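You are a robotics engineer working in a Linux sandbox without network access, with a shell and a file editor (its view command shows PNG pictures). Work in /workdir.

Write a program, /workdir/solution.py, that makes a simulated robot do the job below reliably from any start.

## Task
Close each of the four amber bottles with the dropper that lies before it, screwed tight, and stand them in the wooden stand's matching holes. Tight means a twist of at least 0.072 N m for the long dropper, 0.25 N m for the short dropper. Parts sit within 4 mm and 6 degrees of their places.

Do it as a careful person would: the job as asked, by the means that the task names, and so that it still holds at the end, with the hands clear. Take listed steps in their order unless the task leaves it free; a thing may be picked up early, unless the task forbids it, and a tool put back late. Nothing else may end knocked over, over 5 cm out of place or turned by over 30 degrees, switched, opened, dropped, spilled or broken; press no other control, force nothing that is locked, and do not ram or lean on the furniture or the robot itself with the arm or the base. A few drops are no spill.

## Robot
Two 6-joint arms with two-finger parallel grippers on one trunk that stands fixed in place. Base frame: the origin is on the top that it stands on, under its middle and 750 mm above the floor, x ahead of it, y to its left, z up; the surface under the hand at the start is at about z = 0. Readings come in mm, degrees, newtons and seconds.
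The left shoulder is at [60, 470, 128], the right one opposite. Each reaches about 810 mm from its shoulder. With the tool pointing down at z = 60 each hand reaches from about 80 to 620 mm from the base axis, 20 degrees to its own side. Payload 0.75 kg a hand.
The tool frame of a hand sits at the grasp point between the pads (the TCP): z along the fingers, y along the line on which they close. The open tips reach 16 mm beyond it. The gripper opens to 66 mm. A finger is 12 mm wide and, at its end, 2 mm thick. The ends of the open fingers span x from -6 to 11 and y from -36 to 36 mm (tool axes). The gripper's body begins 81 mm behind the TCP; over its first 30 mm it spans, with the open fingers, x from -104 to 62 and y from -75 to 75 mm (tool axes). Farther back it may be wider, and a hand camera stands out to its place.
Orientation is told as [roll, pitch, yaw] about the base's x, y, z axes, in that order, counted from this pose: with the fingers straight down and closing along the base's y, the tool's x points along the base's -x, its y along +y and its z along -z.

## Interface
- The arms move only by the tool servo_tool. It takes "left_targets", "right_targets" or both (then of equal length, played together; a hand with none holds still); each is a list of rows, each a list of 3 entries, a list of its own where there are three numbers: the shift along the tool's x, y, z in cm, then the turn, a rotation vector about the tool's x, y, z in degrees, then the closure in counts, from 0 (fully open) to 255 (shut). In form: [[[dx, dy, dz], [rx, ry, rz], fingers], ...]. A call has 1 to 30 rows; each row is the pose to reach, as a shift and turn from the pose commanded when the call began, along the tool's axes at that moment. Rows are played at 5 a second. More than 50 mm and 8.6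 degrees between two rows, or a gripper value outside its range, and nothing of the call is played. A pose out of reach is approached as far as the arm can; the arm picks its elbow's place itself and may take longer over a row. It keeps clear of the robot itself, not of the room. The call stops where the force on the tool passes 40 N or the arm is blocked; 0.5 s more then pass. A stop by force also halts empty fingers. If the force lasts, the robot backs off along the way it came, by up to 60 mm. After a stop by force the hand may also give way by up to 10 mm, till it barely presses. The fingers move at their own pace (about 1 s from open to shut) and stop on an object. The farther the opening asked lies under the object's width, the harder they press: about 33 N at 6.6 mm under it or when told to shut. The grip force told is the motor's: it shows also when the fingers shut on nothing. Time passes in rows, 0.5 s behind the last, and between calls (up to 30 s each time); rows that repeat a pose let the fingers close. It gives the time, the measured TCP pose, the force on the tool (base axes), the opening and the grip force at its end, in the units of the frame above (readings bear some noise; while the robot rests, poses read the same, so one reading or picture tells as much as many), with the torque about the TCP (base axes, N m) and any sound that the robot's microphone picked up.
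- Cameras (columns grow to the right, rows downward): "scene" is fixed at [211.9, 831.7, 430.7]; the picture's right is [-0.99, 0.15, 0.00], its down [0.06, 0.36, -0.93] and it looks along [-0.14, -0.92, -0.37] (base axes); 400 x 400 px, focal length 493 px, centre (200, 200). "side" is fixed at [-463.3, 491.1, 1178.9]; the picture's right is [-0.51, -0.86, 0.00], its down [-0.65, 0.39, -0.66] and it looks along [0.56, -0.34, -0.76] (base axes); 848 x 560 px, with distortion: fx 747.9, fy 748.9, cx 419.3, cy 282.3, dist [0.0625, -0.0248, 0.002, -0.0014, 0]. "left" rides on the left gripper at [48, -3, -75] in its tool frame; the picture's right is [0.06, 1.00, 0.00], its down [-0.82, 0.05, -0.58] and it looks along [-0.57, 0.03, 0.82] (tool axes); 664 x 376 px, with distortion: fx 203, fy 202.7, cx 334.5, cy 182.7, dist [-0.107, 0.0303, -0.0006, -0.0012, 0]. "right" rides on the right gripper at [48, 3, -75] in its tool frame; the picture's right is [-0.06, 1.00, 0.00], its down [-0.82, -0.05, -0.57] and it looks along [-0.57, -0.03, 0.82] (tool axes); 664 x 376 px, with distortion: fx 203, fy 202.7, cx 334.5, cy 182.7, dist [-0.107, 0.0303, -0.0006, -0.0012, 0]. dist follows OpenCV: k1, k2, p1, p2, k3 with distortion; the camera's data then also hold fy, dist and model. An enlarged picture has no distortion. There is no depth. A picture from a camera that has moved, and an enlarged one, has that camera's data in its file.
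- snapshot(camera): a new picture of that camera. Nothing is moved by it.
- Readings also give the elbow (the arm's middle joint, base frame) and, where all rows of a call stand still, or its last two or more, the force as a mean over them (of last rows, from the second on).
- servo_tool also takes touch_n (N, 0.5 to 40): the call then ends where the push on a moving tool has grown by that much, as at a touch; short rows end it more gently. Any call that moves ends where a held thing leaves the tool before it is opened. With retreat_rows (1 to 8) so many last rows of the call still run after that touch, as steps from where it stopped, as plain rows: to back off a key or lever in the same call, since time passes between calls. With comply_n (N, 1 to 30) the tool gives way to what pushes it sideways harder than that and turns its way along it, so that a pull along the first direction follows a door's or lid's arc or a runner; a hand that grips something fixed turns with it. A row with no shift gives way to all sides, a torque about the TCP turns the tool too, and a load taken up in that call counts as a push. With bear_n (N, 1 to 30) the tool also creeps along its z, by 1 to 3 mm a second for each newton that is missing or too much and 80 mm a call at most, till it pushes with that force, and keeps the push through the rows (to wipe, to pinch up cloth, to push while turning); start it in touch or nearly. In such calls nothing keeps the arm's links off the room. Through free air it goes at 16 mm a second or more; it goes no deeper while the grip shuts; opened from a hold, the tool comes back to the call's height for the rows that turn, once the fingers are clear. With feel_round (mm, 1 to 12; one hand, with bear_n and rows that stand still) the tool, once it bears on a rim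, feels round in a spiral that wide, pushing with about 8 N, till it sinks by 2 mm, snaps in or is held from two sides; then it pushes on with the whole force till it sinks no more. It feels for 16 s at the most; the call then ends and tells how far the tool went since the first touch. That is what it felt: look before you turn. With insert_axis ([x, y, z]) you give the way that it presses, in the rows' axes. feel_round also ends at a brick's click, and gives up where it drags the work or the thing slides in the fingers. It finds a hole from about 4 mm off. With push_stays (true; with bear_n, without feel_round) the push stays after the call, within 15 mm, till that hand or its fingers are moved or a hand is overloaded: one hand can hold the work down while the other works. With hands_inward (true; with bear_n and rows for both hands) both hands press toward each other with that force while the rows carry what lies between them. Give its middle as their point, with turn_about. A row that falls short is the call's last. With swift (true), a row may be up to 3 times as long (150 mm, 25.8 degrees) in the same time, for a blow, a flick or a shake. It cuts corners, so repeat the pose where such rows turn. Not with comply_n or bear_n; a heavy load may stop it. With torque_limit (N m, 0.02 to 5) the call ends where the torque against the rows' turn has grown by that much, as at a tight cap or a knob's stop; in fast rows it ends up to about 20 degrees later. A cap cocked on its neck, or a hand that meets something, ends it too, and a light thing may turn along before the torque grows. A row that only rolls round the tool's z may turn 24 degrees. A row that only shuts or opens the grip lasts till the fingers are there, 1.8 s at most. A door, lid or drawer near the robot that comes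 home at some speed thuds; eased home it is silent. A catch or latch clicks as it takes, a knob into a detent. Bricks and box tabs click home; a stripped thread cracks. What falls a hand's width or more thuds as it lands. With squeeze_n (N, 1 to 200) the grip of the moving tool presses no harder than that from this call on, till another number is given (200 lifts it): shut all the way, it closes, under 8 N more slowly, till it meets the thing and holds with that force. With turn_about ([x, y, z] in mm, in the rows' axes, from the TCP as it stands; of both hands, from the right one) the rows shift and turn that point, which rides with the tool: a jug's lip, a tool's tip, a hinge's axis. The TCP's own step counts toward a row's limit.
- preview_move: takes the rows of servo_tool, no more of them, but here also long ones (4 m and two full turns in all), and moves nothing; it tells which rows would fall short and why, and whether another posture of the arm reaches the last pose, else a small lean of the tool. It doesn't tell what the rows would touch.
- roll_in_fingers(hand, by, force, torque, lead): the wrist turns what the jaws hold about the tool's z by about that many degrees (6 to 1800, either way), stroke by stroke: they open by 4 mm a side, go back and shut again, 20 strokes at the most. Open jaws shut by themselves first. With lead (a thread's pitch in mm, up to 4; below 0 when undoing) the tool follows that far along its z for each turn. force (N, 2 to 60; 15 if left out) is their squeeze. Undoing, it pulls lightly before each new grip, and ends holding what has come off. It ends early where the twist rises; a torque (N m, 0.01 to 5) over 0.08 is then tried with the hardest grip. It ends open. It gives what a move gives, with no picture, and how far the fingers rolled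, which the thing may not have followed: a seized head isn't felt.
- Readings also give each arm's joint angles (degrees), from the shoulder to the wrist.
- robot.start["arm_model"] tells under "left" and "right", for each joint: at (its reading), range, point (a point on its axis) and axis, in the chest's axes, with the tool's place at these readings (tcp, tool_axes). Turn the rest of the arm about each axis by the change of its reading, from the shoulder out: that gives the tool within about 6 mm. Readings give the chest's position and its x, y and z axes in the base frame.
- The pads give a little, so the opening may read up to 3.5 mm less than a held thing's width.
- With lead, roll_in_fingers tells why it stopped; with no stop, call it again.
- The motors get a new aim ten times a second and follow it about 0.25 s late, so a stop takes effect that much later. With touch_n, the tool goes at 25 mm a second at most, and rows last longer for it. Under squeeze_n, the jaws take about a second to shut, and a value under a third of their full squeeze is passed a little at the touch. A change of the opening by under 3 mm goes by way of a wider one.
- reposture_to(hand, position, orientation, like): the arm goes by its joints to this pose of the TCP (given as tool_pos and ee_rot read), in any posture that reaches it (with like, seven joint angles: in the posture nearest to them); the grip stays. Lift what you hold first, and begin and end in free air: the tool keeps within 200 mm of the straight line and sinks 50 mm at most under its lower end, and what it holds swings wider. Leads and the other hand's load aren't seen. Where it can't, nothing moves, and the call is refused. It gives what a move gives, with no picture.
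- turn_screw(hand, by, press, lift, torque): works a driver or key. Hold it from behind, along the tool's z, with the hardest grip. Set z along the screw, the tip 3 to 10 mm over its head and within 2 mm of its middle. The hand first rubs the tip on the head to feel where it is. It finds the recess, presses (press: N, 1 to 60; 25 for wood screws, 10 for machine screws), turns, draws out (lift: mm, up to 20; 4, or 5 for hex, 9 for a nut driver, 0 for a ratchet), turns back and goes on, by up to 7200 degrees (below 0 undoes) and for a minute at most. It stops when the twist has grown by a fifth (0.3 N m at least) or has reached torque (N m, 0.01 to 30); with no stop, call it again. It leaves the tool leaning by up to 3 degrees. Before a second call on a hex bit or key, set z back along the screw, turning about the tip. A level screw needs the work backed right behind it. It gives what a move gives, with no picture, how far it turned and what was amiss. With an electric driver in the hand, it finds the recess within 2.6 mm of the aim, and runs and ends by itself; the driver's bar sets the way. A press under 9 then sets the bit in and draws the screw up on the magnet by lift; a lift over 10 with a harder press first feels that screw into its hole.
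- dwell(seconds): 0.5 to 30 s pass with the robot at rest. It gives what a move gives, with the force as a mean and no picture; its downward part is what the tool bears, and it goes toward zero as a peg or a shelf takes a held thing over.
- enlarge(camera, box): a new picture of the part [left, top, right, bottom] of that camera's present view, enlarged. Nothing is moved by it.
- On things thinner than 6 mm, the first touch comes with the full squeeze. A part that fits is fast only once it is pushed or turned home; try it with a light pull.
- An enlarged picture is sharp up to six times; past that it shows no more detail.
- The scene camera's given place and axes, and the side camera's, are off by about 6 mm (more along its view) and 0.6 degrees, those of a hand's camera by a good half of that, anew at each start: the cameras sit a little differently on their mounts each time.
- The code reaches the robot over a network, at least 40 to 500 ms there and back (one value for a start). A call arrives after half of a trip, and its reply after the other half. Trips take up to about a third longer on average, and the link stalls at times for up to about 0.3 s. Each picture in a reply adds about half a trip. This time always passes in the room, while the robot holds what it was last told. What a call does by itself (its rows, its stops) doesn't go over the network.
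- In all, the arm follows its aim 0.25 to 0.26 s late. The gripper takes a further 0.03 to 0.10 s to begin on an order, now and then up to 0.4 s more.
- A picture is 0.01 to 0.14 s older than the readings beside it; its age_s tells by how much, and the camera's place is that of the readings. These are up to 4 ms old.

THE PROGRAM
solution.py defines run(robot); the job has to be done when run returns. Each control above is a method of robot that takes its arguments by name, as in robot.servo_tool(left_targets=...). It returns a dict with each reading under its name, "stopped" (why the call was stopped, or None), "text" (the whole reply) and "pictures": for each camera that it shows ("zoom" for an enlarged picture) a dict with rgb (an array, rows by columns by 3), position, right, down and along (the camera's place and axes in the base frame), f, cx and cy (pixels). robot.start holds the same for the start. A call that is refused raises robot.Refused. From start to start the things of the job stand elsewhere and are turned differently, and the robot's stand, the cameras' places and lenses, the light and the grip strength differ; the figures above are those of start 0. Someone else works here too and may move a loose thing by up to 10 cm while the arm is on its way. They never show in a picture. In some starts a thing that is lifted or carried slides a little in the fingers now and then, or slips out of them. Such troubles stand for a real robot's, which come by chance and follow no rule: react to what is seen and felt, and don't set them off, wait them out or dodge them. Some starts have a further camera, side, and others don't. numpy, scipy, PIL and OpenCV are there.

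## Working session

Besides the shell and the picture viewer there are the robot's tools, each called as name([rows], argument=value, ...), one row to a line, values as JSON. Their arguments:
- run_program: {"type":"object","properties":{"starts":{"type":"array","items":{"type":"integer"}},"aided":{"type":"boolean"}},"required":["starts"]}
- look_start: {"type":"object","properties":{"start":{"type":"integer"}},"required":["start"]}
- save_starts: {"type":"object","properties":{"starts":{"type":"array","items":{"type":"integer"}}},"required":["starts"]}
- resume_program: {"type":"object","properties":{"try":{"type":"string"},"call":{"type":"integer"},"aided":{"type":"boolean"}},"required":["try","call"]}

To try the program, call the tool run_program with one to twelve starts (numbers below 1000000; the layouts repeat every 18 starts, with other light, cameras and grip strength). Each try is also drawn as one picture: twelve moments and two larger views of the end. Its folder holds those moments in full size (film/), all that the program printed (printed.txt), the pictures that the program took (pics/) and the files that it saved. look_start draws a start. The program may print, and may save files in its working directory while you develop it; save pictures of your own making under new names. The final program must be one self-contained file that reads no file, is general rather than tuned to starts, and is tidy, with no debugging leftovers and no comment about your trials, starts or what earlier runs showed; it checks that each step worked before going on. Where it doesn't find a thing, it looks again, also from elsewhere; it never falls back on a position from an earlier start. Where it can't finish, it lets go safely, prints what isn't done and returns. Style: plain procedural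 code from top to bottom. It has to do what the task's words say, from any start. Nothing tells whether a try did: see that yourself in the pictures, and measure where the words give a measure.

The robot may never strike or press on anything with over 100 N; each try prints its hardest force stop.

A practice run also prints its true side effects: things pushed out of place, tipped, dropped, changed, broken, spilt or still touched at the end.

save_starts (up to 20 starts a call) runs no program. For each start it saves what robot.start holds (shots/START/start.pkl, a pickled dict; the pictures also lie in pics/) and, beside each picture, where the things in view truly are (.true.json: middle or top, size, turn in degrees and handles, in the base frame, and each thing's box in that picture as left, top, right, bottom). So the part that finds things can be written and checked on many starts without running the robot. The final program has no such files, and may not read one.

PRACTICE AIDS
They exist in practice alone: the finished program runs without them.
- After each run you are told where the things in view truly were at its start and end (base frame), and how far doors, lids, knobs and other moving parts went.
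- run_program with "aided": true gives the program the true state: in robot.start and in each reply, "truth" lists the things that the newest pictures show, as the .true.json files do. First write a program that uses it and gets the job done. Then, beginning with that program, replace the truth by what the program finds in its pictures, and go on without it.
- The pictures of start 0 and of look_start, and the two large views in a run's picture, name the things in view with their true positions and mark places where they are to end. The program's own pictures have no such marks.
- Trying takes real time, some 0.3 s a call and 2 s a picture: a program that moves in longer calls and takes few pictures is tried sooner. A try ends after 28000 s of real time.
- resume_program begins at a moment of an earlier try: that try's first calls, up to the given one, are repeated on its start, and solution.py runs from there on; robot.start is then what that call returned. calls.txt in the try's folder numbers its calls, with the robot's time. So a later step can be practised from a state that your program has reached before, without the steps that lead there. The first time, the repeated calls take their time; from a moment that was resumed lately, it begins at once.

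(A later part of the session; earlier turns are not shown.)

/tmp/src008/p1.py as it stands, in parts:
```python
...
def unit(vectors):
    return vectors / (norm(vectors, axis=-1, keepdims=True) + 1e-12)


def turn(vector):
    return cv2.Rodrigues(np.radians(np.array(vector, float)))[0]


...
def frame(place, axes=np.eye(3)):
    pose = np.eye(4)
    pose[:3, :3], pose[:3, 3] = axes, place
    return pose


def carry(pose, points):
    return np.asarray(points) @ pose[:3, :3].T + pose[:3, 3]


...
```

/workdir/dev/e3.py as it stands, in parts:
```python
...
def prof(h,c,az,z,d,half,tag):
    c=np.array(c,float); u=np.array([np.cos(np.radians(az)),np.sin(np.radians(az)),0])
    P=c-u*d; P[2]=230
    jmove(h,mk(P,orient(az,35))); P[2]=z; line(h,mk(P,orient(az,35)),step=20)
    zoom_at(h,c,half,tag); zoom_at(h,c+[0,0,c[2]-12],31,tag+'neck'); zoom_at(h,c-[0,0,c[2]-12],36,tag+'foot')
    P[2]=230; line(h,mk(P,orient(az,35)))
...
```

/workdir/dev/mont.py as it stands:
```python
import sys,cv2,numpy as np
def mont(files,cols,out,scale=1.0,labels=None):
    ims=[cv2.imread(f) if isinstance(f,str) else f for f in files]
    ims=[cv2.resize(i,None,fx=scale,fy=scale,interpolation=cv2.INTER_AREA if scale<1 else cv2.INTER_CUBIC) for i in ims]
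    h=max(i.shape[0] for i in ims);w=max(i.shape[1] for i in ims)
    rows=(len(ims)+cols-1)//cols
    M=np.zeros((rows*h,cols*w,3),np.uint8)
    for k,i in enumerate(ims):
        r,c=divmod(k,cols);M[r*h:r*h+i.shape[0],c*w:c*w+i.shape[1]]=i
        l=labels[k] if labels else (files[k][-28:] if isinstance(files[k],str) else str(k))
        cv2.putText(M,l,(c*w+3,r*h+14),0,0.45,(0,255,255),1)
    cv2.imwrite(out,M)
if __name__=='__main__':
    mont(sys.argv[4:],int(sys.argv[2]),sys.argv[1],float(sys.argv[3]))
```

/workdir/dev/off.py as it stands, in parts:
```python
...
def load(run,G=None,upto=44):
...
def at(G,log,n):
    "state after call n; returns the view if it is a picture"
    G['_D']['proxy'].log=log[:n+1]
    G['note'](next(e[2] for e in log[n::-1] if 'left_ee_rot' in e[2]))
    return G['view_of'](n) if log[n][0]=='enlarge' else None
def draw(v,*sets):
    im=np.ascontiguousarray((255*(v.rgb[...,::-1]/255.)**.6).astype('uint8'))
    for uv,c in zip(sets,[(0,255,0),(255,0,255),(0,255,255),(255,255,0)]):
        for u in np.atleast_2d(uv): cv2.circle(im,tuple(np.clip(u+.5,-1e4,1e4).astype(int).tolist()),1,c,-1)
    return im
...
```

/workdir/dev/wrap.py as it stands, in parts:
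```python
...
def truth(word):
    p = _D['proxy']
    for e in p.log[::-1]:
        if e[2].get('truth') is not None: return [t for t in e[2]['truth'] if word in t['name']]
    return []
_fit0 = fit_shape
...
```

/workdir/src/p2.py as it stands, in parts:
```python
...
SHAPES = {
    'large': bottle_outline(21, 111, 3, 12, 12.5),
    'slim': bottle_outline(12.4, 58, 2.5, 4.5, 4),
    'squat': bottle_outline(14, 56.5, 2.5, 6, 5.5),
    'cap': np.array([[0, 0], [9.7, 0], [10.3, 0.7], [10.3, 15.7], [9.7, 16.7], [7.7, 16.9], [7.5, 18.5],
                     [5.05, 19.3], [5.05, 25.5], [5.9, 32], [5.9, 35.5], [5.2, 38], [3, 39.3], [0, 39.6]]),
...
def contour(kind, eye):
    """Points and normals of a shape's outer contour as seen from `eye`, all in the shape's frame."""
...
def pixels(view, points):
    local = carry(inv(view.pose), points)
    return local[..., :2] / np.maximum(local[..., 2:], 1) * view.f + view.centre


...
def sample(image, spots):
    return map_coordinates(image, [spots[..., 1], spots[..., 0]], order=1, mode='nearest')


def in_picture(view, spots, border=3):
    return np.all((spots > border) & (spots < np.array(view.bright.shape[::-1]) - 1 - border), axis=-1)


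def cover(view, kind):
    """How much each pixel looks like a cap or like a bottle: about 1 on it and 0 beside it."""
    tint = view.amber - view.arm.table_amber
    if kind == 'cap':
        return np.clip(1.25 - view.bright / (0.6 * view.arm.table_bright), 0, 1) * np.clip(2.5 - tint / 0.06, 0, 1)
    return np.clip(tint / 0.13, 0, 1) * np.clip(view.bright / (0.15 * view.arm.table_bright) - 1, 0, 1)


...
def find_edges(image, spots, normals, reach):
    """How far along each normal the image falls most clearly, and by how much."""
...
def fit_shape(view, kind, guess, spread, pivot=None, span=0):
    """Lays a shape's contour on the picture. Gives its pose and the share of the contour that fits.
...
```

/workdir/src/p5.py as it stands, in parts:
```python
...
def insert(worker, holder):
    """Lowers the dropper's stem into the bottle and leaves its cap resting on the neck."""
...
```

View /workdir/pics/m1.png

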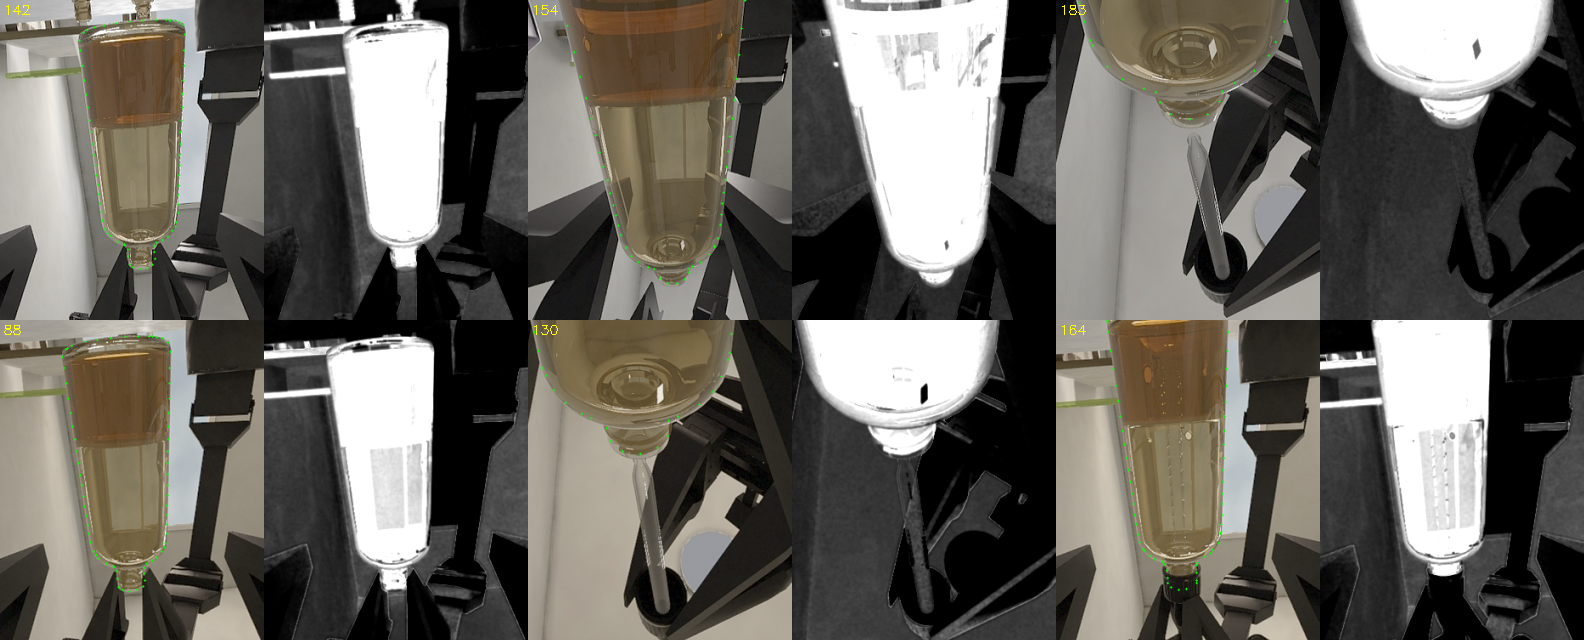

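```bash
cd /workdir; cat > dev/prof.py <<'E'
# fits the bottle profile's parameters to several views; VIEWS=[(view,pose)]
import numpy as np
def outline(p,radius,height):
    heel,sh,sw,nl,ring,nr=p
    arc=np.radians(np.linspace(0,90,5))
    foot=np.c_[radius-heel+heel*np.sin(arc),heel-heel*np.cos(arc)]
    shoulder=np.c_[radius-sw+sw*np.cos(arc),height-nl-sh+sh*np.sin(arc)]
    neck=np.array([[ring,-nl+2],[ring,-nl+4],[nr,-nl+5],[nr,-2.5],[nr-.8,0],[0,0]])
    return np.vstack([[0,0],foot,shoulder,neck+[0,height]])
def refine(G,kind,views,p,radius,height,rounds=4):
    globals().update({k:v for k,v in G.items() if not k.startswith('__') and k not in('outline',)})
    p=np.array(p,float); p0=p.copy(); poses=[g for v,g in views]
    for it in range(rounds):
        SHAPES[kind]=outline(p,radius,height); D=[]
        for i,(v,_) in enumerate(views):
            poses[i],sh=_fit0(v,kind,poses[i],[3,3,3,1,1]); g=poses[i]
            P,N=contour(kind,(inv(g)@v.pose)[:3,3]); uv=pixels(v,carry(g,P)); w=unit((N@g[:3,:3].T@v.pose[:3,:3])[:,:2])
            px=v.f/norm(g[:3,3]+height*.7*Z-v.pose[:3,3]); o,f=find_edges(cover(v,kind),uv,w,int(2.5*px)); e=uv+w*o[:,None]
            ok=(f>.3)&in_picture(v,e)&(sample(v.bright,e+4*w)>.35*v.arm.table_bright)
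            S=SHAPES[kind]; s=np.r_[0,np.cumsum(norm(np.diff(S,axis=0),axis=1))]; dense=np.interp(np.linspace(0,s[-1],3000),s,np.arange(len(S)))
            rz=lambda S,u:np.c_[np.interp(u,np.arange(len(S)),S[:,0]),np.interp(u,np.arange(len(S)),S[:,1])]
            u=dense[norm(rz(S,dense)[None]-np.c_[norm(P[:,:2],axis=1),P[:,2]][:,None],axis=2).argmin(1)]
            D.append((v,g,u[ok],unit(P[ok,:2]),e[ok],w[ok],px,sh))
        def res(x):
            S=outline(x[:6],radius,height); r=[]
            for (v,g,u,d,e,w,px,sh),y in zip(D,x[6:].reshape(-1,5)):
                q=rz(S,u); r.append(((pixels(v,carry(g@frame(y[:3],turn([y[3],y[4],0])),np.c_[d*q[:,:1],q[:,1]]))-e)*w).sum(1)/px/.3); r.append(y/[3,3,3,1,1]*3)
            return np.r_[np.concatenate(r),(x[:6]-p0)/1.]
        x=least_squares(res,np.r_[p,np.zeros(5*len(D))],loss='cauchy').x; p=x[:6]
        for i,y in enumerate(x[6:].reshape(-1,5)): poses[i]=poses[i]@frame(y[:3],turn([y[3],y[4],0]))
        print(kind,p,[round(d[-1],2) for d in D])
    SHAPES[kind]=outline(p,radius,height); return poses
E
cat > /tmp/e.py <<'E'
import sys; sys.path.insert(0,'dev')
from off import *
from mont import mont
import prof
views=[]
for run,ns in [('008_start0',(128,142,144,154,177,183)),('008_start4',(76,88,90,98,120,130))]:
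    G,log=load(run); globals().update({k:v for k,v in G.items() if not k.startswith('__') and k!='run'})
    for k in ns:
        v=at(G,log,k); t=[t for t in truth('large')][0]
        g=frame(np.array(t['centre'])-55.5*Z); views.append((v,fit_shape(v,'large',g,[4,4,4,1.5,1.5],span=8)[0]))
poses=prof.refine(G,'large',views,[3,12,12.5,18.5,9.8,8.2],21,111,5)
ims=[]
for (v,_),p in list(zip(views,poses))[:6]+list(zip(views,poses))[-2:]:
    P=contour('large',(inv(p)@v.pose)[:3,3])[0]; c=pixels(v,carry(p,100*Z)).astype(int); s=int(30*v.f/norm(carry(p,100*Z)-v.pose[:3,3]))
    im=np.pad(draw(v,pixels(v,carry(p,P))[::3]),((300,300),(300,300),(0,0))); ims.append(cv2.resize(im[c[1]+300-s:c[1]+300+s,c[0]+300-s:c[0]+300+s],(340,340)))
mont(ims,4,'pics/m1.png',1,['']*8)
E
python3 /tmp/e.py
```

```text
large [ 5.4 10.9 10.6 17.9  9.7  9.2] [np.float64(0.99), np.float64(0.72), np.float64(0.57), np.float64(0.43), np.float64(0.44), np.float64(0.21), np.float64(0.81), np.float64(0.76), np.float64(0.56), np.float64(0.42), np.float64(0.41), np.float64(0.2)]
large [ 5.3 10.8 10.5 17.9  9.6  9.3] [np.float64(0.99), np.float64(0.78), np.float64(0.58), np.float64(0.46), np.float64(0.44), np.float64(0.2), np.float64(0.81), np.float64(0.79), np.float64(0.58), np.float64(0.45), np.float64(0.46), np.float64(0.21)]
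large [ 5.4 10.8 10.7 17.8  9.6  9.3] [np.float64(0.99), np.float64(0.79), np.float64(0.58), np.float64(0.45), np.float64(0.44), np.float64(0.21), np.float64(0.82), np.float64(0.79), np.float64(0.57), np.float64(0.43), np.float64(0.44), np.float64(0.22)]
large [ 5.4 10.7 10.6 17.8  9.4  9.3] [np.float64(0.99), np.float64(0.8), np.float64(0.57), np.float64(0.45), np.float64(0.46), np.float64(0.2), np.float64(0.82), np.float64(0.8), np.float64(0.57), np.float64(0.44), np.float64(0.44), np.float64(0.22)]
large [ 5.4 10.7 10.4 17.9  9.8  9.3] [np.float64(0.99), np.float64(0.79), np.float64(0.57), np.float64(0.46), np.float64(0.45), np.float64(0.2), np.float64(0.81), np.float64(0.8), np.float64(0.57), np.float64(0.43), np.float64(0.46), np.float64(0.22)]
```

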